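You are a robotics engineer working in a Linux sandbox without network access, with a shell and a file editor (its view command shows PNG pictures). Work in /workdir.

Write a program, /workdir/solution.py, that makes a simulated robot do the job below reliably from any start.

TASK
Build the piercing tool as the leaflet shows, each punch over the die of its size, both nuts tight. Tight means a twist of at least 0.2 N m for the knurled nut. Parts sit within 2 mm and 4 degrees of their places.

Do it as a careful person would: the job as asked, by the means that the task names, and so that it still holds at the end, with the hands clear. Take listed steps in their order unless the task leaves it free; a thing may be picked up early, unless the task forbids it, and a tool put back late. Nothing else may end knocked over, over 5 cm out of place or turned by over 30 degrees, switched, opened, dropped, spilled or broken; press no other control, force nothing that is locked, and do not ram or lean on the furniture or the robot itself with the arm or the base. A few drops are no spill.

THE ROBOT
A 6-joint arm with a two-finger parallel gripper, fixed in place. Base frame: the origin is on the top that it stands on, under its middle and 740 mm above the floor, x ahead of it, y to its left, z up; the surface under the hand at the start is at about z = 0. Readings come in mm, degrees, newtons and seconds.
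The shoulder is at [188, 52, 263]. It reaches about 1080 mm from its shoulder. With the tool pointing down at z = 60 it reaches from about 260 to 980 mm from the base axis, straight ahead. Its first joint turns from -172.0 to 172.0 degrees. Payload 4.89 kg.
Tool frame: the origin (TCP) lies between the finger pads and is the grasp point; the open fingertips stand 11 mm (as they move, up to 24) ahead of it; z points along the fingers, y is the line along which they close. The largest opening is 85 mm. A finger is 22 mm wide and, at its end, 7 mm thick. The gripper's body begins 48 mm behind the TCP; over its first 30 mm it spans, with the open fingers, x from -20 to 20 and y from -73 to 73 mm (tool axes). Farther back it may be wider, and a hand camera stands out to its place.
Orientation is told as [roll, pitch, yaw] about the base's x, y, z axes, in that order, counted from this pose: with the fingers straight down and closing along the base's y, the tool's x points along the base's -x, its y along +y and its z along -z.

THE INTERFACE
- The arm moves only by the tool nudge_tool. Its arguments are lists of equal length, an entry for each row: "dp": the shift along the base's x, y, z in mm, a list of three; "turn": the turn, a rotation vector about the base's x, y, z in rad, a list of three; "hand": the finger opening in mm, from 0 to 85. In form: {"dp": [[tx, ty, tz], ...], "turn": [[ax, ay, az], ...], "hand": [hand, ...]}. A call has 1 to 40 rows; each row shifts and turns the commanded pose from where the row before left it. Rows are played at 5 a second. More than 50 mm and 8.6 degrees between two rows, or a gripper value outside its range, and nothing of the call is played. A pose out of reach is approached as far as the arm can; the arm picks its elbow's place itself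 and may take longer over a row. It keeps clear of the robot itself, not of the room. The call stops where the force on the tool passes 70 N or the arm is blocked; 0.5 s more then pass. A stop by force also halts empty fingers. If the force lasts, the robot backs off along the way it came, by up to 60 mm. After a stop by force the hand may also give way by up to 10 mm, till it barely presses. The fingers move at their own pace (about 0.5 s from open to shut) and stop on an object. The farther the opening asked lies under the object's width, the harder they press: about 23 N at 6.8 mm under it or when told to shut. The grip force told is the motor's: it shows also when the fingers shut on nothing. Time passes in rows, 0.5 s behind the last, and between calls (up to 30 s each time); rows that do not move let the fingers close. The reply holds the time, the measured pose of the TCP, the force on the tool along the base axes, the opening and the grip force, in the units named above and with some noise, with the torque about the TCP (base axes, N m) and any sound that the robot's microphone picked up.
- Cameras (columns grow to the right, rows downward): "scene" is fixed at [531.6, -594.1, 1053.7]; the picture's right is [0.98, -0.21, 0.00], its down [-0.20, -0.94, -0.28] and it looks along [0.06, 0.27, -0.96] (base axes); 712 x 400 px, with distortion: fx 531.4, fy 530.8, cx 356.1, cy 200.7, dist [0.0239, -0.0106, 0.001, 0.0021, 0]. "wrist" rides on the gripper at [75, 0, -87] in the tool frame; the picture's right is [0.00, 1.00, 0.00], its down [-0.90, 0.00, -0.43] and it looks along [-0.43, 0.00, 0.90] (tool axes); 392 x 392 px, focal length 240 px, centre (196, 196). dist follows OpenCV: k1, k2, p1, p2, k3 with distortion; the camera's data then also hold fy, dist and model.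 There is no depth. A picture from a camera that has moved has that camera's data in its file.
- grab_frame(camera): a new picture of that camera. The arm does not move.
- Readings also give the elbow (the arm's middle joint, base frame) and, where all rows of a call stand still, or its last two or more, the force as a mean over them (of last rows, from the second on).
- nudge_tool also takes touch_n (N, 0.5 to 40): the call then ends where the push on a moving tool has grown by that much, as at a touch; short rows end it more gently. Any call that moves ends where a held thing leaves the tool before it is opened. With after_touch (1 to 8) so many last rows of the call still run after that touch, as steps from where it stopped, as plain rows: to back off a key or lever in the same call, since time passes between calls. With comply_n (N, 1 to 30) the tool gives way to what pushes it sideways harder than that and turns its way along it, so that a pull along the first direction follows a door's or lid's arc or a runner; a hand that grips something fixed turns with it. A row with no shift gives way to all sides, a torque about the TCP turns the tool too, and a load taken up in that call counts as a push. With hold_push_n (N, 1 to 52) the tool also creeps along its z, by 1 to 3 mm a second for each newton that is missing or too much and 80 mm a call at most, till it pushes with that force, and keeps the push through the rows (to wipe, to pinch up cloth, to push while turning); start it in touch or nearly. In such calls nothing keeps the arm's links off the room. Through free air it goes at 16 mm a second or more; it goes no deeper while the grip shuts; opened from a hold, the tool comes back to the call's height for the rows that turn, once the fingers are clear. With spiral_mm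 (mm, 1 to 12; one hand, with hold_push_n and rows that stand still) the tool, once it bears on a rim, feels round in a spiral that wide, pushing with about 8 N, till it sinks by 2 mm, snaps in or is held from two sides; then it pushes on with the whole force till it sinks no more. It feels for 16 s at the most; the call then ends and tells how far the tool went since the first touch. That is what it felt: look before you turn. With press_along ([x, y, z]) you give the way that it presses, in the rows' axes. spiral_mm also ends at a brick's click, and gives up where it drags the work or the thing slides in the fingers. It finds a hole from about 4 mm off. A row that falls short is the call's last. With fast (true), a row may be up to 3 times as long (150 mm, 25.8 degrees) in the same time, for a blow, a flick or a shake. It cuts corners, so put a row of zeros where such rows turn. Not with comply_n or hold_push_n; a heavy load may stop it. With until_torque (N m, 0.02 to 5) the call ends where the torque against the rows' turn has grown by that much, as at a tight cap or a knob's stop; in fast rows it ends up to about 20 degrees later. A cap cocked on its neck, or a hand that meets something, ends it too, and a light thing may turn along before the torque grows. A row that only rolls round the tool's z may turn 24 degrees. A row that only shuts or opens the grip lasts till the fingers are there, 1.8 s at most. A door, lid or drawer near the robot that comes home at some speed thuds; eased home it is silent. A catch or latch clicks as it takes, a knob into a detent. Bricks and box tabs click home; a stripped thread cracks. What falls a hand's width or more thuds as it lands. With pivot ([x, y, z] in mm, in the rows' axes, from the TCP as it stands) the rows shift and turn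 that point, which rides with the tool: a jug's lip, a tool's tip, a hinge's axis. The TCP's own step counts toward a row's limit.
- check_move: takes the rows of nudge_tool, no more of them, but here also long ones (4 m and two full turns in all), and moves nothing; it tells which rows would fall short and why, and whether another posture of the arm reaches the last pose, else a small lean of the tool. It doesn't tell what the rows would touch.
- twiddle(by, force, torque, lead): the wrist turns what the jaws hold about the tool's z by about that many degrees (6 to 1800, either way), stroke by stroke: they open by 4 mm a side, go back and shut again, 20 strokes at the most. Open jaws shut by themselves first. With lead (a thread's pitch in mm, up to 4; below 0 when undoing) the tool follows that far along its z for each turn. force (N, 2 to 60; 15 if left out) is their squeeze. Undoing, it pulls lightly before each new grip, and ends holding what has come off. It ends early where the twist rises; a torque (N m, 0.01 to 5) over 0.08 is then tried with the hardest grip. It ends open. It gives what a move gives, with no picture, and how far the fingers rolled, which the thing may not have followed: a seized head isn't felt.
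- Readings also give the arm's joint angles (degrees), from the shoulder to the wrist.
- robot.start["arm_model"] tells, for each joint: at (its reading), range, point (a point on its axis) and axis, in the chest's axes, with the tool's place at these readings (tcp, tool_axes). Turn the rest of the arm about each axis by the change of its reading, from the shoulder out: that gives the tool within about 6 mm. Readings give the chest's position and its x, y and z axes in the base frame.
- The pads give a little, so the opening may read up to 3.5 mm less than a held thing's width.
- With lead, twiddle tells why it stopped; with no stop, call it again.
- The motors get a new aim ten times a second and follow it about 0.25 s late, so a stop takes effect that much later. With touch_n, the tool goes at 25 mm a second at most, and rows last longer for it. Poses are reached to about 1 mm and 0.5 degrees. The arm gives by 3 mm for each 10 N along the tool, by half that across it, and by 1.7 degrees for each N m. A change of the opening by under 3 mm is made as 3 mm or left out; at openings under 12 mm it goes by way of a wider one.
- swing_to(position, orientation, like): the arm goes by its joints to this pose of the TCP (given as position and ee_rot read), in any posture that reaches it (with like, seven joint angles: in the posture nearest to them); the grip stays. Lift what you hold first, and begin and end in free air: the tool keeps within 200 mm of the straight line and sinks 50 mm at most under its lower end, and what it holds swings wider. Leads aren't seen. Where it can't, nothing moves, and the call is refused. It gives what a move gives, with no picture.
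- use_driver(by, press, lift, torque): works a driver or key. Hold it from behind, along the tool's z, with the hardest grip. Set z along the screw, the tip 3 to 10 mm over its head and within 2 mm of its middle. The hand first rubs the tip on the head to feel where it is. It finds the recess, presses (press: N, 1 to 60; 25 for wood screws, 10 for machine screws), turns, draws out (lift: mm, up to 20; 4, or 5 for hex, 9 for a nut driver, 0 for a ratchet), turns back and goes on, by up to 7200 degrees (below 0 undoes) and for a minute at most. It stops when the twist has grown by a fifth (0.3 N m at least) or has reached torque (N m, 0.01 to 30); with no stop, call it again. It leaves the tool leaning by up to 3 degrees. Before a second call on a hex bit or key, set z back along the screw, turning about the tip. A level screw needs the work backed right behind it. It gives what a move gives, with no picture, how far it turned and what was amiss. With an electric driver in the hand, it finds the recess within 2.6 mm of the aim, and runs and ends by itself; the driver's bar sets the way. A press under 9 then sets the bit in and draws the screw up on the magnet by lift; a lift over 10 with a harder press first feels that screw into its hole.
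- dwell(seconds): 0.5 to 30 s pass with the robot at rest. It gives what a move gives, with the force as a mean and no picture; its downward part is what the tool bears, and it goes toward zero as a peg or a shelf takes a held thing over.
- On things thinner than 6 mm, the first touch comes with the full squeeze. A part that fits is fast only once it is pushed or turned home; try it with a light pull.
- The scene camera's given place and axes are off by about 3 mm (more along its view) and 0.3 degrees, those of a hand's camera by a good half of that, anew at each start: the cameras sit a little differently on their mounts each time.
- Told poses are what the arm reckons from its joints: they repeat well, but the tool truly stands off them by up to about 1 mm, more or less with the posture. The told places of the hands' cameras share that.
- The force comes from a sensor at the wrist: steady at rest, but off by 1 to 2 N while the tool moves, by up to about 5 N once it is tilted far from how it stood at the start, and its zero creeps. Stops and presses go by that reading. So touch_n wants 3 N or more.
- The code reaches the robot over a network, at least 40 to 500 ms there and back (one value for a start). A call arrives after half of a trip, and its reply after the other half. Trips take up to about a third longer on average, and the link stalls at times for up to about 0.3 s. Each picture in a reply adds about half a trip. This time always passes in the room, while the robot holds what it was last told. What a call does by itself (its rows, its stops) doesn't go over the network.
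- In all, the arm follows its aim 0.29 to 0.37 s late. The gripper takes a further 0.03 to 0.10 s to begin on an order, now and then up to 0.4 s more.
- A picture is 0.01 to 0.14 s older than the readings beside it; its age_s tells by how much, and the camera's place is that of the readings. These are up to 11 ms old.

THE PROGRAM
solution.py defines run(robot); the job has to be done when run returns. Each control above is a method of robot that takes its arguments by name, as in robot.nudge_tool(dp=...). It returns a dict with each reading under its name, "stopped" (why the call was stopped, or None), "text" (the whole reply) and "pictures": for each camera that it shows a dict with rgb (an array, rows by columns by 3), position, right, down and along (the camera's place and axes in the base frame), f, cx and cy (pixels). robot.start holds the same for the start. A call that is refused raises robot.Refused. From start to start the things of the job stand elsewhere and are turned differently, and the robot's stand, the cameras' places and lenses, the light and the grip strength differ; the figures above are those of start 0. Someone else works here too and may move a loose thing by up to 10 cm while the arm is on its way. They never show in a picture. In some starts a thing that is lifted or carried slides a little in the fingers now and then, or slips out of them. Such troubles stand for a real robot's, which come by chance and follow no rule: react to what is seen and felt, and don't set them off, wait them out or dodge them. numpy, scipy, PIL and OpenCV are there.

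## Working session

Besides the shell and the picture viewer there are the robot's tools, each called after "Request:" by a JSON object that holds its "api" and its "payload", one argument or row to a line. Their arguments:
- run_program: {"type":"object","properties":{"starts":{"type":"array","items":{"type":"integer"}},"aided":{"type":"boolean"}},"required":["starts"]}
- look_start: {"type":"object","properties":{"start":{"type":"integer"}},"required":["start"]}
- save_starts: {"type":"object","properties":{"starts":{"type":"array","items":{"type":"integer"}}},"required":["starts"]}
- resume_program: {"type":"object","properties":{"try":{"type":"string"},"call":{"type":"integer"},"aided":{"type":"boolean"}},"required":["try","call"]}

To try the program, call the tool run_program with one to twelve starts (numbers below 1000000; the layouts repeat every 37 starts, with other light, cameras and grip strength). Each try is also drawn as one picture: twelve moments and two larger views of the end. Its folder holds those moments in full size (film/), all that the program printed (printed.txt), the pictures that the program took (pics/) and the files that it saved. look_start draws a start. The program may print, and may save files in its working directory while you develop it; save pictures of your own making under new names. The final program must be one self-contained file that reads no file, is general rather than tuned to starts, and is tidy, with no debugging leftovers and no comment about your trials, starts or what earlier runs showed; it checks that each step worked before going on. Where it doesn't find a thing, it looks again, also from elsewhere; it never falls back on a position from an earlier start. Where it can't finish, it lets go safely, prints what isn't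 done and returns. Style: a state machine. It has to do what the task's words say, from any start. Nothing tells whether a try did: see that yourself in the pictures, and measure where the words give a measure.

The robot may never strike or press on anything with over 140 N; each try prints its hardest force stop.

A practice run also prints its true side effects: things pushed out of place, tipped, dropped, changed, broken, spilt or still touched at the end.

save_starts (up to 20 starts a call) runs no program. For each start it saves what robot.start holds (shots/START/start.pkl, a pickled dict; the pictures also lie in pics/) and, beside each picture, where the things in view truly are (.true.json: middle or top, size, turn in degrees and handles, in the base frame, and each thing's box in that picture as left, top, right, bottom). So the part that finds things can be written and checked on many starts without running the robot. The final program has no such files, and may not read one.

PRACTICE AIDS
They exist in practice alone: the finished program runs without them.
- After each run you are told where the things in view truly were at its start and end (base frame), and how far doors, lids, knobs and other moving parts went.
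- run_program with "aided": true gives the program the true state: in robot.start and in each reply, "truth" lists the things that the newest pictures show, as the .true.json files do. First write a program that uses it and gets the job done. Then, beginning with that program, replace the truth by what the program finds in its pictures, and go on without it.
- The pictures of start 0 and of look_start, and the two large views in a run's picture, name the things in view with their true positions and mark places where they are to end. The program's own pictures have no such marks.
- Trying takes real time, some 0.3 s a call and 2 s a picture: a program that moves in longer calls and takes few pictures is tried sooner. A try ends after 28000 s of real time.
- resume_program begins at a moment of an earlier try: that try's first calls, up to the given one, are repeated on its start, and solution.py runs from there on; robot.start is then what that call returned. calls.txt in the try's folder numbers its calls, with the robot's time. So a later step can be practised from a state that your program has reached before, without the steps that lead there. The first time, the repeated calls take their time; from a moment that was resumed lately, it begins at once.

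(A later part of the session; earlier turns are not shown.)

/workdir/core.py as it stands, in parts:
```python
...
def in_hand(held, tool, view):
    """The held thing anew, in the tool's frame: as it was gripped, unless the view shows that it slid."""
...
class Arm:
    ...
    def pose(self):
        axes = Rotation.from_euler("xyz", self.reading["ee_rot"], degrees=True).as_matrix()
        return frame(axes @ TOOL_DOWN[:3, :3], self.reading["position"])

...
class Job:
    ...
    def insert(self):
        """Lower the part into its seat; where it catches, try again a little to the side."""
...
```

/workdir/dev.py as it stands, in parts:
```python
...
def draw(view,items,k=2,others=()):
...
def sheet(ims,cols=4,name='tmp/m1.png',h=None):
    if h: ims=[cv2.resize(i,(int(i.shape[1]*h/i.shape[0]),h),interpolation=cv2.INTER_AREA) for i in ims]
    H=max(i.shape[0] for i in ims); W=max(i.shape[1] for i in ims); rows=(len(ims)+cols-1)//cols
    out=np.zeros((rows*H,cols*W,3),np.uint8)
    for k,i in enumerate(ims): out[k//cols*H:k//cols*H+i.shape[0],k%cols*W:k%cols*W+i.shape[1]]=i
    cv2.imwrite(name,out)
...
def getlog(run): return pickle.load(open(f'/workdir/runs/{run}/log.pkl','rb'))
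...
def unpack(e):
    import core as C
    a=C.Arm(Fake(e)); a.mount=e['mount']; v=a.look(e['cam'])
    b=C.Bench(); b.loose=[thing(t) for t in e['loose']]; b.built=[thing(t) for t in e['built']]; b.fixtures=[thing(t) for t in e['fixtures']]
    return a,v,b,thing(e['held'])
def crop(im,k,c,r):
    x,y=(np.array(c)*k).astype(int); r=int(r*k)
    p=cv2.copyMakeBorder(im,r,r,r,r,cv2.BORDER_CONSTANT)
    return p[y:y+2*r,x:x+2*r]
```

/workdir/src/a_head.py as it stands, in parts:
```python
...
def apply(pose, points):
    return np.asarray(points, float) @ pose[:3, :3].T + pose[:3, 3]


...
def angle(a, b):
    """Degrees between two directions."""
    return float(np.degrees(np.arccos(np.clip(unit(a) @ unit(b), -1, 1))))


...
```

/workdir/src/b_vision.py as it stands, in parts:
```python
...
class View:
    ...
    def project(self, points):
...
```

```bash
cd /workdir && cat src/d_arm.py src/e_grips.py
```

```text
# ---------------------------------------------------------------- the robot's shape

SHOULDER = np.array([60.0, 0.0, 263.0])
UPPER_ARM, FOREARM, SIDE_STEP, WRIST, HAND = 425.0, 392.0, 134.0, 100.0, 242.0
JOINT_LOW = np.array([-165, -90, 12, -60, 25, -171])
JOINT_HIGH = np.array([165, 107, 161, 268, 155, 171])
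TOOL_DOWN = frame(np.diag([-1.0, 1.0, -1.0]))
CAMERA = frame(np.array([(0, 1, 0), (-0.9032, 0, -0.4292), (-0.4292, 0, 0.9032)]).T, (75, 0, -87.5))
STAND = [Solid.box((-120, 160), (-210, 130), (68, 100)), Solid.rod(110, 0, 70),
         Solid.rod(78, 100, 335, x=SHOULDER[0]), Solid.rod(45, 100, 900, -85, -165)]
OPEN = 85.0
FINGER_HALF = 11.0
TRAVEL_GAP = 66.0


def fingertip(opening):
    """How far the fingertips stand ahead of the TCP."""
    return float(np.sqrt(57.5 ** 2 - (opening / 2 - 5.7) ** 2) - 33.0)


def hand_solids(opening):
    """The fingers and the palm, in the tool frame."""
    tip, y = fingertip(opening), opening / 2
    solids = [Solid.box((-20, 20), (-26, 26), (-75, -48))]
    for side in (-1, 1):
        solids += [Solid.box((-11, 11), (side * y, side * (y + 7)), (tip - 38, tip)),
                   Solid.box((-8, 8), (side * (y + 6), side * (y + 13)), (tip - 38, tip - 5))]
        for a, b, half in (((y + 9, tip - 42), (13, -77), 20), ((y + 9, tip - 42), (y + 26, tip - 49), 14),
                           ((y + 26, tip - 49), (62, -90), 14)):
            a, b = np.array([0, side * a[0], a[1]]), np.array([0, side * b[0], b[1]])
            solids.append(Solid(moved(swing(UP, b - a), (a + b) / 2), (half, 7, np.linalg.norm(b - a) / 2 + 6)))
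    return solids


def hand_balls(opening):
    """Balls (x, y, z, radius) that fill out the hand, with room to spare behind the fingers."""
    tip, y = fingertip(opening), opening / 2
    balls = [(0, 0, z, 46) for z in range(-125, -280, -30)]
    balls += [(82, 0, -98, 26), (56, 0, -114, 14), (0, 0, -96, 44)]
    balls += [(-42, v, z, 20) for v in (-8, 8) for z in (-90, -108)]
    balls += [(x, v, -60, 14) for x in (-9, 9) for v in (-14, 0, 14)]
    for side in (-1, 1):
        balls += [(x, side * (y + out), tip - back, 0) for x in (-11, -5.5, 0, 5.5, 11)
                  for out, back in ((0, 0), (3.5, 0), (7.5, 0), (7.5, 8), (7.5, 16), (7.5, 26), (0, 12))]
        balls += [(x, side * (y + 7), tip - back, 6) for x in (-3, 3) for back in (13, 22, 31)]
        for t in np.linspace(0, 1, 4):
            for (v0, z0), (v1, z1), x in (((y + 9, tip - 42), (13, -77), 13), ((y + 26, tip - 49), (62, -90), 7)):
                balls += [(s * x, side * (v0 + t * (v1 - v0)), z0 + t * (z1 - z0), 10) for s in (-1, 1)]
    return np.array(balls, float)


def posture(poses):
    """For tool poses: joint angles, the wrist's second axis and balls that fill out the arm."""
    poses = np.reshape(poses, (-1, 4, 4))
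    x, z = poses[:, :3, 0], poses[:, :3, 2]
    centre = poses[:, :3, 3] - HAND * z - SHOULDER
    base = (np.arctan2(centre[:, 1], centre[:, 0])
            - np.arcsin(np.minimum(SIDE_STEP / np.hypot(centre[:, 0], centre[:, 1]), 1)))
    out = np.c_[np.cos(base), np.sin(base), np.zeros(len(base))]
    side = np.cross(UP, out)
    axis = unit(np.cross(z, side))
    wrist = centre - WRIST * axis
    far, high = (wrist * out).sum(1), wrist[:, 2]
    bend = np.arccos(np.clip((far ** 2 + high ** 2 - UPPER_ARM ** 2 - FOREARM ** 2)
                             / (2 * UPPER_ARM * FOREARM), -1, 1))
    lean = np.arctan2(far, high) - np.arctan2(FOREARM * np.sin(bend), UPPER_ARM + FOREARM * np.cos(bend))
    pitch = lean + bend + np.arctan2(axis[:, 2], (axis * out).sum(1))
    roll = np.arctan2((np.cross(x, axis) * z).sum(1), -(x * axis).sum(1))
    joints = np.degrees(np.c_[base, lean, bend, pitch, np.arccos((z * side).sum(1)), roll])
    elbow = UPPER_ARM * (np.sin(lean)[:, None] * out + np.cos(lean)[:, None] * UP)
    end = wrist - SIDE_STEP * side
    links = [(wrist - 15 * axis, centre, 4, 45), (end - 13 * side, wrist, 5, 45),
             (elbow + 7 * side, end + 7 * side, 12, 44), (elbow + 27 * side, elbow + 147 * side, 4, 60),
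             (138 * side, 138 * side + 0.15 * elbow, 3, 56), (138 * side + 0.85 * elbow, 138 * side + elbow, 3, 56),
             (138 * side + 0.2 * elbow, 138 * side + 0.8 * elbow, 15, 40)]
    balls = [np.c_[SHOULDER + a + t * (b - a), np.full(len(base), radius)]
             for a, b, count, radius in links for t in np.linspace(0, 1, count)]
    return joints, axis, np.stack(balls, 1)


def in_reach(poses):
    joints = posture(poses)[0]
    return ((joints > JOINT_LOW) & (joints < JOINT_HIGH)).all(1)


def gaps(poses, opening, obstacles, load=()):
    """For tool poses: the gaps from the arm, hand and load to the bench and to each obstacle."""
    poses = np.reshape(poses, (-1, 4, 4))
    solids = [*obstacles, *STAND]
    table = np.full((len(poses), len(solids) + 1), -np.inf)
    able = in_reach(poses)
    if not able.any():
        return table
    poses = poses[able]
    hand = np.vstack([hand_balls(opening), *load])
    points = np.einsum("nij,kj->nki", poses[:, :3, :3], hand[:, :3]) + poses[:, None, :3, 3]
    arm = posture(poses)[2]
    least = np.full((len(poses), len(solids) + 1), 40.0)
    for where, radius, among in ((points, hand[:, 3], solids), (arm[..., :3], arm[0, :, 3], obstacles)):
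        least[:, -1] = np.minimum(least[:, -1], (where[..., 2] - radius).min(1))
        low, high = (where - radius[:, None]).min(1) - 40, (where + radius[:, None]).max(1) + 40
        for k, solid in enumerate(among):
            hull = solid.hull()
            near = ((hull.min(0) < high) & (hull.max(0) > low)).all(1)
            least[near, k] = np.minimum(least[near, k], (solid.distance(where[near]) - radius).min(1))
    table[able] = least
    return table


def room(poses, opening, obstacles, load=()):
    return gaps(poses, opening, obstacles, load).min(1)


def underside(pose, opening, load=()):
    """The height of the lowest point of the hand and its load."""
    balls = np.vstack([hand_balls(opening), *load])
    return float((apply(pose, balls[:, :3])[:, 2] - balls[:, 3]).min())


def straight(a, b, step=45.0):
    """Poses along a straight line from a to b, without a."""
    rotation = Rotation.from_matrix(b[:3, :3] @ a[:3, :3].T).as_rotvec()
    count = int(np.ceil(max(apart(a, b) / step, np.degrees(np.linalg.norm(rotation)) / 8, 1e-6)))
    return [frame(cv2.Rodrigues(t * rotation)[0] @ a[:3, :3], (1 - t) * a[:3, 3] + t * b[:3, 3])
            for t in np.arange(1, count + 1) / count]


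def around(a, b):
    """Poses from a to b, without a, that pass round the base and keep the wrist off its stops."""
    ends = []
    for pose in (a, b):
        x, y, z = pose[:3, 3] - SHOULDER
        bearing = np.degrees(np.arctan2(y, x))
        ends.append(np.r_[bearing, np.hypot(x, y), z, posture(pose)[0][0, 5],
                          turn("z", -bearing)[:3, :3] @ pose[:3, 2]])
    poses = []
    for t in np.linspace(0, 1, 61):
        bearing, far, z, roll, *way = (1 - t) * ends[0] + t * ends[1]
        pose = moved(turn("z", bearing) @ shift(far, 0, z) @ swing(-UP, way) @ TOOL_DOWN, SHOULDER)
        poses.append(pose @ turn("z", roll - posture(pose)[0][0, 5]))
    kept = [a]
    for pose, after in zip(poses[1:], poses[2:]):
        if len(straight(kept[-1], after)) > 1:
            kept += straight(kept[-1], pose)
    return kept[1:] + straight(kept[-1], b)


def raised(pose, height, opening, obstacles, load=()):
    """The pose lifted to that height, as straight up as the arm's reach and the obstacles allow."""
    out = unit((pose[:3, 3] - SHOULDER) * (1, 1, 0))
    rise = max(height - pose[2, 3], 0)
    need = np.clip(room(pose, opening, obstacles, load)[0] - 1, -40, 8)
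    options = [moved(pose, rise * (UP + lean * out)) for lean in (0, -0.3, 0.3, -0.6, 0.6, -1, 1, -1.5)]
    for option in options:
        if room(straight(pose, option, 25), opening, obstacles, load).min() >= need:
            return option
    return options[int(in_reach(options).argmax())]


def route(start, goal, opening, obstacles, load=()):
    """The poses of the lowest clear way up, across and down, else of the widest; None if there is none."""
    def gap(leg):
        return room(leg, opening, obstacles, load).min()

    leave, arrive = np.minimum(room([start, goal], opening, obstacles, load) - 1, 8)
    low = max(pose[2, 3] + TRAVEL_GAP - underside(pose, opening, load) for pose in (start, goal))
    widest, way = 1.0, None
    for height in low + np.array([0, 25, 50, 80, 120, 170, 230, 300]):
        a, b = (raised(pose, height, opening, obstacles, load) for pose in (start, goal))
        up, across, down = straight(start, a, 30), around(a, b), straight(b, goal, 30)
        width = gap([a, *across])
        if width > widest + 1 and gap(up) >= leave and gap(down) >= max(arrive, 0):
            widest = width
            way = (up if apart(start, a) > 1 else []) + across + (down if apart(b, goal) > 1 else [])
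        if widest > 16:
            break
    return way


def vantages(target, distance, roll):
    """Tool poses that show the target amid the hand camera's clear field, best first."""
    x, y, _ = target - SHOULDER
    towards = shift(*target) @ turn("z", np.degrees(np.arctan2(y, x)))
    behind = TOOL_DOWN @ shift(z=-distance) @ turn("x", -14) @ inverse(CAMERA)
    ways = [(lean, spin) for lean in (0, 12, -12, 24, -24, 36, -36, 48) for spin in ALL_ROUND]
    poses = np.array([towards @ turn("y", -lean) @ turn("z", spin) @ behind for lean, spin in ways])
    cost = np.abs(np.array(ways)[:, 0]) / 12 + np.abs(posture(poses)[0][:, 5] - roll) / 40
    return poses[np.argsort(cost)]


# ---------------------------------------------------------------- moving

class Setback(Exception):
    """A step did not work out; the job decides what to try next."""


class Arm:
    """The robot's controls, in terms of poses."""

    def __init__(self, robot):
        self.robot, self.reading = robot, robot.start
        self.hand = OPEN
        self.mount = np.eye(4)

    @property
    def pose(self):
        axes = Rotation.from_euler("xyz", self.reading["ee_rot"], degrees=True).as_matrix()
        return frame(axes @ TOOL_DOWN[:3, :3], self.reading["position"])

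    @property
    def opening(self):
        return self.reading["opening"]

    @property
    def roll(self):
        return self.reading["joint angles"][-1]

    def rows(self, poses):
        """The shifts and turns that lead from here through the poses."""
        steps = list(zip([self.pose, *poses], poses))
        return ([(b[:3, 3] - a[:3, 3]).tolist() for a, b in steps],
                [Rotation.from_matrix(b[:3, :3] @ a[:3, :3].T).as_rotvec().tolist() for a, b in steps])

    def play(self, shifts, turns=None, rest=0, **options):
        """Play rows and then so many still ones; tell why the robot stopped, if it did."""
        still = [[0.0, 0.0, 0.0]]
        turns = still * len(shifts) if turns is None else turns
        shifts = [[float(v) for v in row] for row in shifts] + still * rest
        turns = [[float(v) for v in row] for row in turns] + still * rest
        for first in range(0, len(shifts), 40):
            some = slice(first, first + 40)
            self.reading = self.robot.nudge_tool(
                dp=shifts[some], turn=turns[some], hand=[float(self.hand)] * len(shifts[some]), **options)
            if self.reading["stopped"]:
                return self.reading["stopped"]
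        return None

    def follow(self, poses, rest=1, **options):
        return self.play(*self.rows(poses), rest=rest, **options)

    def can_follow(self, poses):
        poses = poses[::-(len(poses) // 40 + 1)][::-1]
        shifts, turns = self.rows(poses)
        answer = self.robot.check_move(dp=shifts, turn=turns, hand=[float(self.hand)] * len(shifts))
        return "would fall short" not in answer["text"]

    def travel(self, goals, obstacles, load=(), beyond=None):
        """Go to the first goal with a clear way to it and a pose in reach beyond; tell which, or None."""
        opening = max(self.hand, self.opening)
        for index, goal in enumerate(goals):
            path = route(self.pose, goal, opening, obstacles, load)
            if path is not None and self.can_follow(path + ([] if beyond is None else [beyond[index]])):
                self.go(path)
                return index
        return None

    def go(self, path, **options):
        stopped = self.follow(path, **options)
        if not stopped and 1.5 < apart(self.pose, path[-1]) < 15:
            stopped = self.follow(straight(self.pose, path[-1]), **options)
        if stopped or apart(self.pose, path[-1]) > 4:
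            raise Setback(stopped or "the arm fell short")

    def set_hand(self, opening, rest=3):
        self.hand = float(np.clip(opening, 0, OPEN))
        return self.play([], rest=rest)

    def twiddle(self, degrees, lead, torque):
        self.reading = self.robot.twiddle(by=float(degrees), lead=lead, torque=torque)
        self.hand = self.opening
        return self.reading

    def look(self, camera="wrist"):
        picture = self.robot.grab_frame(camera=camera)["pictures"][camera]
        hand = placed(hand_solids(self.opening), self.pose)
        if camera == "wrist":
            return View({**picture, "position": (self.pose @ CAMERA)[:3, 3]}, hand, self.mount)
        balls = np.vstack([posture(self.pose)[2][0], *(
            np.r_[apply(self.pose, ball[:3]), ball[3]] for ball in hand_balls(self.opening) if ball[3] > 15)])
        return View(picture, hand + STAND + [Solid.rod(r, z - r, z + r, x, y) for x, y, z, r in balls])


# ---------------------------------------------------------------- grips

LEANS = (0, 10, -10, 20, -20, 30, -30, 38, -38, 45, -45, 55, -55)
WIDE, NARROW = 14.0, 8.0
DRAW = 30.0


@dataclass
class Grip:
    """Where the tool takes a part, how that then lies in its frame, and whether it can be seated so."""

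    tool: np.ndarray
    held: np.ndarray
    opening: float
    direct: bool
    cost: float


def grip_frame(shape, hold, lean, depth=np.inf):
    """The leaning tool in a part's frame.

    The fingers' lowest corner is at the hold, and their leading one at most the depth past the axis.
    """
    corner = FINGER_HALF * (np.cos(np.radians(lean)) + abs(np.sin(np.radians(lean))))
    return (shift(np.sign(lean) * max(corner - depth, 0), 0, hold + corner) @ turn("y", lean) @ TOOL_DOWN
            @ shift(z=FINGER_HALF - fingertip(shape.width)))


def purchase(shape, tool):
    """How many mm of a round part the pads bear on, for a tool pose in its frame."""
    heights = np.arange(shape.neck, shape.height - min(shape.chamfer, 1), 0.25)
    x, _, z = apply(inverse(tool), heights[:, None] * UP).T
    return 0.25 * np.sum((np.abs(x) < FINGER_HALF) & (np.abs(z - fingertip(shape.width) + 18) < 18))


def grip_frames(part, lean):
    """The tool poses in a part's frame that give a firm hold with that lean, and what speaks against them."""
    shape = part.shape
    if isinstance(shape, Plate):
        return [(spin @ grip_frame(shape, hold, lean), rank)
                for rank, hold in enumerate(shape.holds) for spin in spun(np.eye(4), (0, 180))]
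    way, holds = (shape.flipped, (1.5,)) if part.pose[2, 2] < -0.7 else (np.eye(4), shape.holds)
    depths = (np.inf, shape.radius - 1.3) if abs(lean) > 25 else (np.inf,)
    frames = [(way @ grip_frame(shape, hold, lean, depth), rank + 2 * shallow)
              for rank, hold in enumerate(holds) for shallow, depth in enumerate(depths)]
    return [(tool, cost + max(7 - purchase(shape, tool), 0)) for tool, cost in frames if purchase(shape, tool) > 3]


def rests(shape):
    """The ways in which a part may be set down, upright first."""
    return [np.eye(4)] + ([shape.lying] if isinstance(shape, Turned) else [])


def load_of(thing):
    """Points (as balls without radius) that fill out a thing."""
    grids = [apply(solid.pose, np.stack(np.meshgrid(
        *(np.linspace(-half, half, int(half / 8) + 2) for half in solid.half)), -1).reshape(-1, 3))
        for solid in thing.solids]
    return [np.c_[grid, np.zeros(len(grid))] for grid in grids]


def drawbacks(poses, opening, obstacles, roll=None, least=0.8):
    """What speaks against tool poses that are reached from above; infinite where they lack the least gap."""
    poses = np.reshape(poses, (-1, 4, 4))
    cost = np.zeros(len(poses))
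    for rise in (0, 0.4 * DRAW, DRAW):
        fits = np.isfinite(cost)
        table = gaps(shift(z=rise) @ poses[fits], opening, obstacles)
        cost[fits] += np.where(table.min(1) > least, (np.maximum(7 - table, 0) ** 2).sum(1) / 15, np.inf)
    joints = posture(poses)[0]
    margin = np.minimum(joints - JOINT_LOW, JOINT_HIGH - joints).min(1)
    return cost + 4 * ramp(-margin, -18, 0) + (0 if roll is None else np.abs(joints[:, 5] - roll) / 150)


def placings(held, places, obstacles, roll=None, least=-1.2):
    """Those of the places where a held thing can be put, with their costs, best first."""
    tools = [place @ inverse(held.pose) for place in places]
    costs = drawbacks(tools, held.shape.width + NARROW, obstacles, roll, least)
    return [(places[k], costs[k]) for k in np.argsort(costs) if np.isfinite(costs[k])]


def onward_cost(part, held, place, obstacles):
    """Whether a part held so can be seated, and the cost of that or of first setting it down better."""
    ways = placings(held, place @ held.shape.twins, obstacles, least=0.8)
    if ways:
        return True, ways[0][1]
    stands, *lies = (underside(rest @ inverse(held.pose), part.shape.width) > 1 for rest in rests(part.shape))
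    return False, 25 if stands else 50 if any(lies) and part.pose[2, 2] < -0.7 else np.inf


def grips(part, place, obstacles, roll):
    """The ways to take a part that is to go to that place, best first."""
    shape, found = part.shape, []
    spins = part.pose[None]
    if isinstance(shape, Turned):
        spins = part.pose @ shape.twins
        spins = spins[(np.abs(spins[:, 2, 1]) < 0.14) & ((spins[:, 2, 2] > -0.7) | (shape.neck > 0))]
    for lean in LEANS:
        if sum(grip.direct and grip.cost < abs(lean) / 8 + 3 for grip in found) >= 2:
            break
        for tool, cost in grip_frames(part, lean):
            wide, narrow = (drawbacks(spins @ tool, shape.width + gap, obstacles + part.solids, roll)
                            for gap in (WIDE, NARROW))
            costs = np.minimum(wide, narrow + 1) + abs(lean) / 8 + cost
            if np.isfinite(costs).any():
                direct, onward = onward_cost(part, Thing(shape, inverse(tool)), place, obstacles)
                openings = shape.width + np.where(wide < narrow + 1, WIDE, NARROW)
                found += [Grip(spins[k] @ tool, inverse(tool), openings[k], direct, costs[k] + onward)
                          for k in np.flatnonzero(np.isfinite(costs + onward))]
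    return sorted(found, key=lambda grip: grip.cost)


def hover(tool, opening, height, obstacles):
    """The pose over a grip from which the hand, clear of that height, looks at the part."""
    rise = max(TRAVEL_GAP, height + 22) - underside(tool, opening)
    return raised(moved(tool, np.clip(rise, 0, DRAW) * UP), tool[2, 3] + rise, opening, obstacles)
```

```bash
cd /workdir && cat src/zz_dev.py src/zz_resume.py dev.py build.sh; ls runs/016_start0 runs/016_start0/pics
```

```text
import pickle, time, sys, traceback
np.set_printoptions(precision=1, suppress=True, linewidth=200)
class Tap:
    def __init__(s, robot):
        s.r = robot; s.start = robot.start; s.Refused = robot.Refused; s.last = robot.start; s.log = []; s.tag = ''; s.n = 0; s.f = open('trace.txt', 'w'); s.job = None; s.moves = []; s.seen = []
    def say(s, *a):
        print(*a, file=s.f, flush=True)
    def __getattr__(s, name):
        def call(**k):
            s.n += 1
            o = getattr(s.r, name)(**k)
            if name == 'grab_frame':
                j = s.job; T = lambda t: t and (t.shape.name, t.pose.copy(), t.score)
                s.log.append(dict(n=s.n, tag=s.tag, cam=k['camera'], pic=o['pictures'][k['camera']], truth=o.get('truth'), mount=j.arm.mount.copy(),
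                    state={a: b for a, b in s.last.items() if a not in ('pictures', 'text', 'truth')}, held=T(j.held), place=j.place, part=T(j.part),
                    loose=[T(t) for t in j.bench.loose], built=[T(t) for t in j.bench.built], fixtures=[T(t) for t in j.bench.fixtures]))
            elif name != 'check_move':
                s.last = o
                s.moves.append(dict(n=s.n, tag=s.tag, name=name, args=k, **{a: b for a, b in o.items() if a not in ('pictures', 'truth')}))
                extra = {a: b for a, b in k.items() if a not in ('dp', 'turn', 'hand')}
                heard = [l for l in o['text'].split('\n') if l.startswith('heard')]
                st = (o['stopped'] or '').replace('the force on the tool changed by as much as was asked', 'touch').split('; the commanded')[0]
                if o['stopped'] or (extra and s.tag != 'pick') or heard:
                    s.say(f"      #{s.n} {name[:5]} {list(extra.values())} pos {o['position']} F {o['ft_force']} o {o['opening']} g {o['grip_force']} {o.get('fingers rolled', '')} | {st[:110]} {heard or ''}")
            elif 'would fall short' in o['text']: s.say('      check', o['text'][:140].replace('\n', ' '))
            return o
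        return call

def true_of(tap, thing, pose):
    T = [t for t in (tap.log[-1]['truth'] or []) if t['name'] == thing.shape.name]
    if not T: return ''
    h = STUD_TOP if thing.shape is PUNCH_PLATE else thing.shape.height
    mid = apply(pose, (0, 0, h / 2))
    t = min(T, key=lambda t: np.linalg.norm(mid - t['centre']))
    return f"err {mid - t['centre']} tilt {angle(pose[:3, 2], UP):.1f}/{t['tilt']}"

_located = located; SEEN = []
def located(*a):
    SEEN.append(_located(*a)); return SEEN[-1]

STATES = 'find_bolster find_leaflet calibrate survey next_part approach sight search pick stage aim insert release check run_down tighten recover finish give_up'.split()
def wrap(name):
    f = getattr(Job, name)
    def g(self):
        tap = self.arm.robot; tap.tag = name; n0 = tap.n; before = self.held; del SEEN[:]
        seen = lambda: ' '.join(f"[{t.shape.name.split()[-1]} {t.score:.2f} {t.pose[:3, 3]}]" for t in SEEN)
        try:
            nxt = f(self)
        except Exception as e:
            tap.say(f"  !! {name} #{n0}-{tap.n} t={tap.last['clock']}: {str(e)[:80]} {seen()}"); raise
        info = ''
        if name == 'next_part': tap.say(f"== {len(self.bench.built)} {self.seat.shape.name if len(self.bench.built) <= 16 else ''} #{tap.n} t={tap.last['clock']}"); return nxt
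        if name == 'find_leaflet': info = [(t.pose[:2, 3], round(t.score, 2)) for t in self.bench.fixtures]
        if name == 'calibrate': info = (self.bolster.pose[:3, 3], self.arm.mount[:3, 3])
        if name == 'survey': info = ([round(t.score, 2) for t in self.bench.fixtures], len(self.bench.loose), ' '.join(f'{t.score:.2f}' for t in self.bench.loose))
        if name == 'search': info = [(t.middle, round(t.score, 2), true_of(tap, t, t.pose)) for t in self.bench.candidates(self.seat.shape)]
        if name == 'sight': info = f"{self.part.pose[:3, 3]} {self.part.score:.2f} {true_of(tap, self.part, self.part.pose)} lean {angle(self.grip.tool[:3, 2], -UP):.0f} cost {self.grip.cost:.1f}"
        if name == 'aim' and self.held and tap.log[-1]['n'] > n0:
            d = inverse(before.pose) @ self.held.pose
            info = f"held {self.held.score:.2f} d {self.held.pose[:3, 3] - before.pose[:3, 3]} {angle(d[:3, 2], UP):.1f} {true_of(tap, self.held, self.arm.pose @ self.held.pose)} | {seen()}"
        if name == 'insert': info = f"short {self.carried.pose[2, 3] - self.place[2, 3]:.1f}"
        if name in ('check', 'tighten'): info = f"{seen()} {true_of(tap, SEEN[0], SEEN[0].pose)}"
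        if info or name not in ('approach', 'pick', 'release'): tap.say(f"  {name} #{n0}-{tap.n}", info)
        return nxt
    g.__name__ = name; setattr(Job, name, g)
for _n in STATES:
    if hasattr(Job, _n): wrap(_n)

def run(robot):
    t0 = time.time(); tap = Tap(robot); tap.job = Job(tap)
    try: tap.job.run()
    except Exception: traceback.print_exc(); tap.say(traceback.format_exc())
    tap.say('real', round(time.time() - t0), 'cpu', round(time.process_time()), 'sim', tap.last['clock'])
    pickle.dump(tap.log, open('log.pkl', 'wb')); pickle.dump(tap.moves, open('moves.pkl', 'wb'))

import json
def restore(robot):
    cfg = json.load(open('/workdir/tmp/resume.json'))
    e = [e for e in pickle.load(open(f"/workdir/runs/{cfg['run']}/log.pkl", 'rb')) if e['n'] <= cfg['n']][-1]
    SH = {s.name: s for s in PLATES + TURNED + [BOLSTER, HOLDER, RAILS, LEAFLET, UNKNOWN]}
    T = lambda t: t and Thing(SH[t[0]], t[1], t[2])
    tap = Tap(robot); tap.n = cfg['n']; tap.start = tap.last = robot.start if 'position' in robot.start else e['state']
    job = tap.job = Job(tap); b = job.bench
    b.loose, b.built, b.fixtures = ([T(t) for t in e[k]] for k in ('loose', 'built', 'fixtures'))
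    job.arm.mount, job.held, job.place = e['mount'], T(e['held']), e['place']
    job.arm.hand = job.held.shape.width - 12 if job.held else job.arm.opening
    job.resume = job.approach; job.slack_nuts = [t for t in b.built if t.shape is NUT]
    return tap, job, cfg
def finish_dev(tap):
    pickle.dump(tap.log, open('log.pkl', 'wb')); pickle.dump(tap.moves, open('moves.pkl', 'wb'))
def run(robot):
    tap, job, cfg = restore(robot)
    job.find_bolster = getattr(job, cfg['state'])
    try: job.run()
    except Exception: traceback.print_exc(); tap.say(traceback.format_exc())
    finish_dev(tap)
import numpy as np, cv2, json, pickle
def cam(p):
    R=np.array([p['right'],p['down'],p['along']],float)
    K=np.array([[p['f'],0,p['cx']],[0,p.get('fy',p['f']),p['cy']],[0,0,1.]])
    return np.array(p['position'],float),R,K,np.array(p.get('dist',np.zeros(5)),float)
def back(p,uv,z=0):
    c,R,K,d=cam(p)
    n=cv2.undistortPoints(np.array(uv,float).reshape(-1,1,2),K,d).reshape(-1,2)
    r=np.c_[n,np.ones(len(n))]@R
    return c+r*((z-c[2])/r[:,2])[:,None]
def start(s): return pickle.load(open(f'/workdir/shots/{s}/start.pkl','rb'))
def proj(p,P):
    c,R,K,d=cam(p)
    q=(np.asarray(P,float).reshape(-1,3)-c)@R.T
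    return cv2.projectPoints(q,np.zeros(3),np.zeros(3),K,d)[0].reshape(-1,2)
def rect(p,o,ex,ey,xr,yr,s=6,grid=10):
    xs=np.arange(xr[0],xr[1],1/s); ys=np.arange(yr[1],yr[0],-1/s)
    X,Y=np.meshgrid(xs,ys); P=np.array(o)+X[...,None]*np.array(ex)+Y[...,None]*np.array(ey)
    uv=proj(p,P).reshape(*X.shape,2).astype(np.float32)-0.5
    im=cv2.remap(p['rgb'][...,::-1],uv[...,0],uv[...,1],cv2.INTER_CUBIC)
    if grid:
        for x in np.arange(np.ceil(xr[0]/grid)*grid,xr[1],grid):
            i=int(round((x-xr[0])*s)); cv2.line(im,(i,0),(i,8),(0,0,255),1); cv2.putText(im,str(int(x)),(i-8,20),0,0.35,(0,0,255),1)
            for y in np.arange(np.ceil(yr[0]/grid)*grid,yr[1],grid): cv2.circle(im,(i,int(round((yr[1]-y)*s))),1,(0,0,255),-1)
        for y in np.arange(np.ceil(yr[0]/grid)*grid,yr[1],grid):
            i=int(round((yr[1]-y)*s)); cv2.putText(im,str(int(y)),(2,i+3),0,0.35,(0,0,255),1)
    return im
def load(run,n,c='wrist'): return pickle.load(open(f'/workdir/runs/{run}/{n}.pkl','rb'))['pictures'][c]
import os,glob
STARTS=sorted(int(os.path.basename(d)) for d in glob.glob('/workdir/shots/*') if os.path.exists(d+'/start.pkl'))
def truth(s):
    T=json.load(open(f'/workdir/shots/{s}/pics/000_scene.true.json'))['things']
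    return T
def bolster_truth(s):
    T=truth(s); p=[t for t in T if t['name']=='guide pillar'][0]; a=np.radians(p['yaw'])
    ex=np.array([np.cos(a),np.sin(a),0]); ey=np.array([-np.sin(a),np.cos(a),0])
    return np.array([*p['centre'][:2],0])-200*ex-90*ey,ex,ey
def draw(view,items,k=2,others=()):
    import core as C
    im=cv2.resize(view.rgb[...,::-1].astype(np.uint8),None,fx=k,fy=k,interpolation=cv2.INTER_CUBIC)
    for it in items:
        shape,pose=it[:2]
        P,T,_=C.outline(shape,pose,view,others)
        uv=(view.project(C.apply(pose,P))+0.5)*k-0.5
        for u in uv: cv2.circle(im,(int(round(u[0])),int(round(u[1]))),0 if k<3 else 1,(0,0,255),-1)
        if len(it)>2 and len(uv): cv2.putText(im,it[2],(int(uv[:,0].max())+2,int(uv[:,1].mean())),0,0.45,(255,255,0),1)
    return im
def sheet(ims,cols=4,name='tmp/m1.png',h=None):
    if h: ims=[cv2.resize(i,(int(i.shape[1]*h/i.shape[0]),h),interpolation=cv2.INTER_AREA) for i in ims]
    H=max(i.shape[0] for i in ims); W=max(i.shape[1] for i in ims); rows=(len(ims)+cols-1)//cols
    out=np.zeros((rows*H,cols*W,3),np.uint8)
    for k,i in enumerate(ims): out[k//cols*H:k//cols*H+i.shape[0],k%cols*W:k%cols*W+i.shape[1]]=i
    cv2.imwrite(name,out)
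class Fake:
    def __init__(s,e): s.start=e['state']; s.e=e
    def grab_frame(s,camera): return {'pictures':{camera:s.e['pic']}}
def view_of(e,mount=np.eye(4)):
    import core as C
    a=C.Arm(Fake(e)); a.mount=mount; return a.look(e['cam'])
def getlog(run): return pickle.load(open(f'/workdir/runs/{run}/log.pkl','rb'))
def compare(things,T):
    import core as C
    out=[]; used=set()
    for t in T:
        c=[x for x in things if np.hypot(*(x.pose[:2,3]-t['centre'][:2]))<12]
        if not c: out.append(f"MISSING {t['name']} {t['centre']}"); continue
        x=c[0]; used.add(x); mid=C.apply(x.pose,(0,0,t['size'][2]/2 if 'punch plate'==t['name'] else x.shape.height/2)); e=np.hypot(*(mid[:2]-t['centre'][:2]))
        s=f"{x.score:.2f}"
        bad=x.shape.name!=t['name'] or e>2.0
        if isinstance(x.shape,C.Plate):
            dy=(np.degrees(np.arctan2(x.pose[1,0],x.pose[0,0]))-t['yaw']+180)%360-180
            if x.shape is C.BACKING: dy=(dy+90)%180-90
            tl=C.angle(x.pose[:3,2],C.UP); dz=mid[2]-t['centre'][2]
            bad|=abs(dy)>2 or abs(tl-t['tilt'])>2.5 or abs(dz)>2.5
            if bad: s+=f" dyaw {dy:.0f} tilt {tl:.0f}/{t['tilt']} dz {dz:.1f}"
        out.append(f"[BAD {t['name']} as {x.shape.name} e{e:.1f} {s}]" if bad else s)
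    for x in things:
        if x not in used: out.append(f"EXTRA {x.shape.name} {x.pose[:3,3].round()} {x.score:.2f}")
    return ' '.join(out)
def SHAPE(name):
    import core as C
    return {s.name:s for s in C.PLATES+C.TURNED+[C.BOLSTER,C.HOLDER,C.RAILS,C.LEAFLET,C.UNKNOWN]}[name]
def thing(t):
    import core as C
    return t and C.Thing(SHAPE(t[0]),t[1],t[2])
def unpack(e):
    import core as C
    a=C.Arm(Fake(e)); a.mount=e['mount']; v=a.look(e['cam'])
    b=C.Bench(); b.loose=[thing(t) for t in e['loose']]; b.built=[thing(t) for t in e['built']]; b.fixtures=[thing(t) for t in e['fixtures']]
    return a,v,b,thing(e['held'])
def crop(im,k,c,r):
    x,y=(np.array(c)*k).astype(int); r=int(r*k)
    p=cv2.copyMakeBorder(im,r,r,r,r,cv2.BORDER_CONSTANT)
    return p[y:y+2*r,x:x+2*r]
#!/bin/bash
cd /workdir
cat src/[a-y]_*.py > core.py
cp core.py solution.py
for h in "$@"; do cat src/zz_$h.py >> solution.py; done
runs/016_start0:
calls.txt
film
film.png
log.pkl
moves.pkl
pics
printed.txt
solution.py
trace.txt

runs/016_start0/pics:
372_wrist.json
372_wrist.png
373_wrist.json
373_wrist.png
418_wrist.json
418_wrist.png
```

```bash
cd /workdir && sed -n '/== 11/,$p' runs/015_start0/trace.txt | head -70; cat > tmp/v1.py <<'E'
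import sys; sys.path.insert(0,'/workdir')
from dev import *; import core as C
ims=[]
for e in getlog('016_start0'):
    a,v,b,h=unpack(e)
    h2=C.in_hand(h,a.pose,v)
    P=a.pose@h2.pose
    print(e['n'],h.pose[:3,3].round(1),h2.pose[:3,3].round(1),h2.score,C.angle(P[:3,2],C.UP),[ (t['name'],t['centre'],t['tilt']) for t in e['truth'] if 'medium punch' in t['name']])
    c=v.project(C.apply(P,(0,0,20)))
    ims.append(crop(draw(v,[(h.shape,P)],4),4,c,60))
    ims.append(crop(draw(v,[],4),4,c,60))
sheet(ims,4)
E
python tmp/v1.py
```

```text
== 11 small punch #221 t=344.1
  sight #223-224 [ 885.4 -241.     4.1] 0.61 err [ 0.4 -1.  -0.4] tilt 0.0/0 lean 0 cost 3.0
  aim #227-230 held 0.59 d [ 0.4 -0.1  2. ] 0.7 err [ 0.  -0.9  0.5] tilt 1.1/1 | [plate 0.55 [ 549.6 -330.9   70.6]]
      #232 nudge [8] pos [526.3, -330.7, 108.9] F [-0.1, 0.0, 0.9] o 11.5 g 22.3  | stopped in row 20: touch 
  insert #230-232 short 0.8
  check #235-236 [punch 0.82 [ 526.2 -331.    35.5]] [plate 0.76 [ 549.3 -330.7   70.6]] err [ 0.3 -1.  -1. ] tilt 0.1/0
== 12 medium punch #236 t=369.9
  sight #238-239 [ 659.5 -498.8   -0. ] 0.71 err [-0.5 -0.8 -0.5] tilt 0.0/0 lean 0 cost 2.8
      #244 nudge [] pos [659.7, -498.8, 106.0] F [0.0, -0.2, -0.9] o 4.0 g 0.0  | stopped in row 1: the held thing left the tool 
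  !! aim #242-244 t=380.1: stopped in row 1: the held thing left the tool; the commanded pose is now the me 
  recover #244-247 
  search #247-250 [(array([ 665. , -471.6,    6.4]), 0.41, 'err [-1.   0.4  0.4] tilt 86.0/86')]
  !! sight #252-253 t=392.2: the medium punch is not as it was 
  recover #253-255 
  search #255-261 [(array([ 664.9, -472. ,    6.4]), 0.45, 'err [-1.1  0.   0.4] tilt 86.0/86')]
  !! sight #263-264 t=404.7: the medium punch is not as it was 
  recover #264-266 
  search #266-276 [(array([ 665.8, -472.7,    6.4]), 0.5, 'err [-0.2 -0.7  0.4] tilt 86.0/86')]
  sight #278-279 [ 672.1 -445.1    4.5] 0.46 err [0.4 1.1 0.4] tilt 86.0/86 lean 48 cost 36.1
      #286 nudge [4] pos [649.1, -464.3, 59.6] F [-2.5, -1.8, -0.9] o 14.8 g 22.7  | stopped in row 23: touch 
  stage #282-289 
  sight #291-292 [ 649.4 -478.8   -0.3] 0.65 err [ 0.4  0.2 -0.8] tilt 0.0/0 lean 0 cost 2.8
  aim #295-295 
      #299 nudge [4] pos [650.2, -482.2, 69.4] F [0.2, -0.1, 0.5] o 14.8 g 23.2  | stopped in row 24: touch 
  stage #295-302 
  sight #304-305 [ 649.9 -482.1   -0.3] 0.66 err [-0.1 -0.1 -0.8] tilt 0.0/0 lean 0 cost 2.8
  aim #308-311 held 0.62 d [-0.6 -0.1 -0.5] 0.4 err [-0.1 -0.9  0.2] tilt 0.5/1 | [plate 0.47 [ 549.6 -330.9   70.6]]
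  aim #311-311 
      #315 nudge [4] pos [550.6, -200.9, 69.9] F [-0.2, 0.2, 0.4] o 14.8 g 22.5  | stopped in row 23: touch 
  stage #311-318 
  sight #320-321 [ 550.1 -200.7   -0.2] 0.75 err [ 0.1 -0.7 -0.7] tilt 0.0/0 lean 0 cost 2.8
  aim #324-327 held 0.67 d [ 0.3 -0.1  0. ] 0.3 err [ 0.3 -0.4 -0.5] tilt 0.6/1 | [plate 0.50 [ 549.4 -330.6   70.6]]
      #329 nudge [8] pos [547.7, -330.6, 149.4] F [0.3, 0.1, 0.4] o 14.8 g 22.6  | stopped in row 7: touch 
      #331 nudge [14] pos [547.3, -330.0, 147.9] F [-0.1, 0.3, -0.6] o 14.8 g 22.8  | stopped in row 7: touch 
      #333 nudge [8] pos [549.6, -330.1, 145.7] F [0.5, 0.0, 0.5] o 14.8 g 22.3  | stopped in row 7: touch 
      #335 nudge [8] pos [546.1, -330.6, 145.8] F [0.4, 0.4, 0.8] o 14.8 g 22.5  | stopped in row 6: touch 
      #337 nudge [8] pos [547.8, -328.9, 145.7] F [0.2, -0.1, 0.6] o 14.8 g 22.9  | stopped in row 6: touch 
      #339 nudge [8] pos [548.7, -331.6, 145.5] F [0.7, -0.1, 0.5] o 14.8 g 23.3  | stopped in row 6: touch 
      #341 nudge [8] pos [549.9, -330.8, 145.1] F [0.5, -0.3, 0.2] o 14.8 g 22.7  | stopped in row 7: touch 
      #343 nudge [8] pos [544.8, -331.0, 145.2] F [0.8, 0.1, 0.5] o 14.8 g 22.8  | stopped in row 6: touch 
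      #345 nudge [8] pos [549.3, -329.1, 145.2] F [0.6, -0.7, 0.4] o 14.8 g 23.1  | stopped in row 6: touch 
      #347 nudge [8] pos [546.9, -329.3, 145.0] F [0.7, -0.6, 1.1] o 14.8 g 22.8  | stopped in row 6: touch 
      #349 nudge [8] pos [546.1, -331.6, 144.7] F [1.4, 0.1, 0.2] o 14.8 g 22.6  | stopped in row 6: touch 
      #351 nudge [8] pos [549.5, -332.3, 144.7] F [0.3, -0.1, 0.4] o 14.8 g 22.6  | stopped in row 6: touch 
  !! insert #327-351 t=559.4: the medium punch does not go home 
  recover #351-353 
  aim #353-356 held 0.09 d [0.1 0.1 0. ] 0.1 err [ 4.5 -1.  -4.8] tilt 0.3/14 | [plate 0.47 [ 549.5 -331.1   70.6]]
      #358 nudge [8] pos [548.4, -331.3, 144.1] F [1.5, -0.2, 0.5] o 14.8 g 23.3  | stopped in row 8: touch 
      #360 nudge [14] pos [547.7, -331.3, 143.1] F [1.2, -0.4, -0.8] o 14.5 g 22.3  | stopped in row 8: touch 
      #362 nudge [8] pos [549.5, -330.9, 139.6] F [-0.1, 0.0, -0.3] o 14.8 g 22.8  | stopped in row 7: touch 
      #364 nudge [8] pos [546.9, -330.6, 139.8] F [2.5, -0.2, 0.6] o 14.5 g 22.3  | stopped in row 7: touch 
      #366 nudge [8] pos [548.7, -330.4, 139.1] F [0.9, -0.3, -0.1] o 14.5 g 22.4  | stopped in row 7: touch 
      #368 nudge [8] pos [547.7, -332.1, 139.3] F [1.6, -0.1, 0.3] o 14.5 g 22.0  | stopped in row 6: touch 
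      #370 nudge [8] pos [549.8, -331.6, 138.9] F [0.2, 0.3, -0.1] o 14.5 g 22.1  | stopped in row 7: touch 
      #372 nudge [8] pos [545.4, -331.6, 139.8] F [1.3, -0.6, 0.6] o 14.5 g 22.3  | stopped in row 6: touch 
      #374 nudge [8] pos [549.3, -329.6, 139.1] F [-0.3, 0.0, 0.4] o 14.5 g 22.4  | stopped in row 6: touch 
      #376 nudge [8] pos [546.9, -330.1, 139.1] F [0.3, -0.1, 1.3] o 14.5 g 22.3  | stopped in row 6: touch 
      #378 nudge [8] pos [547.3, -332.3, 138.8] F [1.0, -0.6, -0.4] o 14.5 g 22.1  | stopped in row 6: touch 
      #380 nudge [8] pos [549.5, -332.6, 138.9] F [-0.2, 0.6, 0.3] o 14.5 g 22.0  | stopped in row 6: touch 
  !! insert #356-380 t=609.0: the medium punch does not go home 
  recover #380-382 
  aim #382-385 held 0.09 d [0.4 0.1 0.2] 0.3 err [  5.2  -0.9 -10.8] tilt 0.5/18 | [plate 0.44 [ 548.7 -331.1   70.6]]
      #387 nudge [8] pos [547.6, -331.0, 138.5] F [2.1, -0.1, 0.9] o 14.5 g 22.6  | stopped in row 9: touch 
      #389 nudge [14] pos [547.1, -330.9, 137.1] F [1.3, 0.3, -0.4] o 14.5 g 21.9  | stopped in row 7: touch 
      #391 nudge [8] pos [548.3, -331.5, 135.8] F [1.9, -0.1, 0.3] o 14.5 g 22.1  | stopped in row 7: touch 
      #393 nudge [8] pos [546.1, -331.5, 136.4] F [1.2, -0.1, 0.7] o 14.5 g 22.1  | stopped in row 6: touch 
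      #395 nudge [8] pos [546.7, -330.8, 136.2] F [0.5, 0.2, 0.4] o 14.5 g 22.3  | stopped in row 6: touch 
      #397 nudge [8] pos [547.7, -332.0, 135.6] F [1.5, -0.2, 0.0] o 14.5 g 22.3  | stopped in row 7: touch 
      #399 nudge [8] pos [549.8, -331.1, 135.0] F [-0.1, 0.6, 0.6] o 14.5 g 21.9  | stopped in row 7: touch 
      #401 nudge [8] pos [544.3, -331.1, 135.8] F [2.0, -0.3, 0.8] o 14.5 g 21.8  | stopped in row 6: touch 
328 [-0.1  0.  70.4] [ 0.2 -0.1 70.5] 0.6584143371722813 0.6247987251229468 [('medium punch', [547.0, -331.0, 128.0], 1)]
370 [ 0.2 -0.1 70.5] [11.3 -0.1 66.5] 0.5713035559718566 12.436896935462196 [('medium punch', [543.0, -329.0, 130.0], 11)]
```

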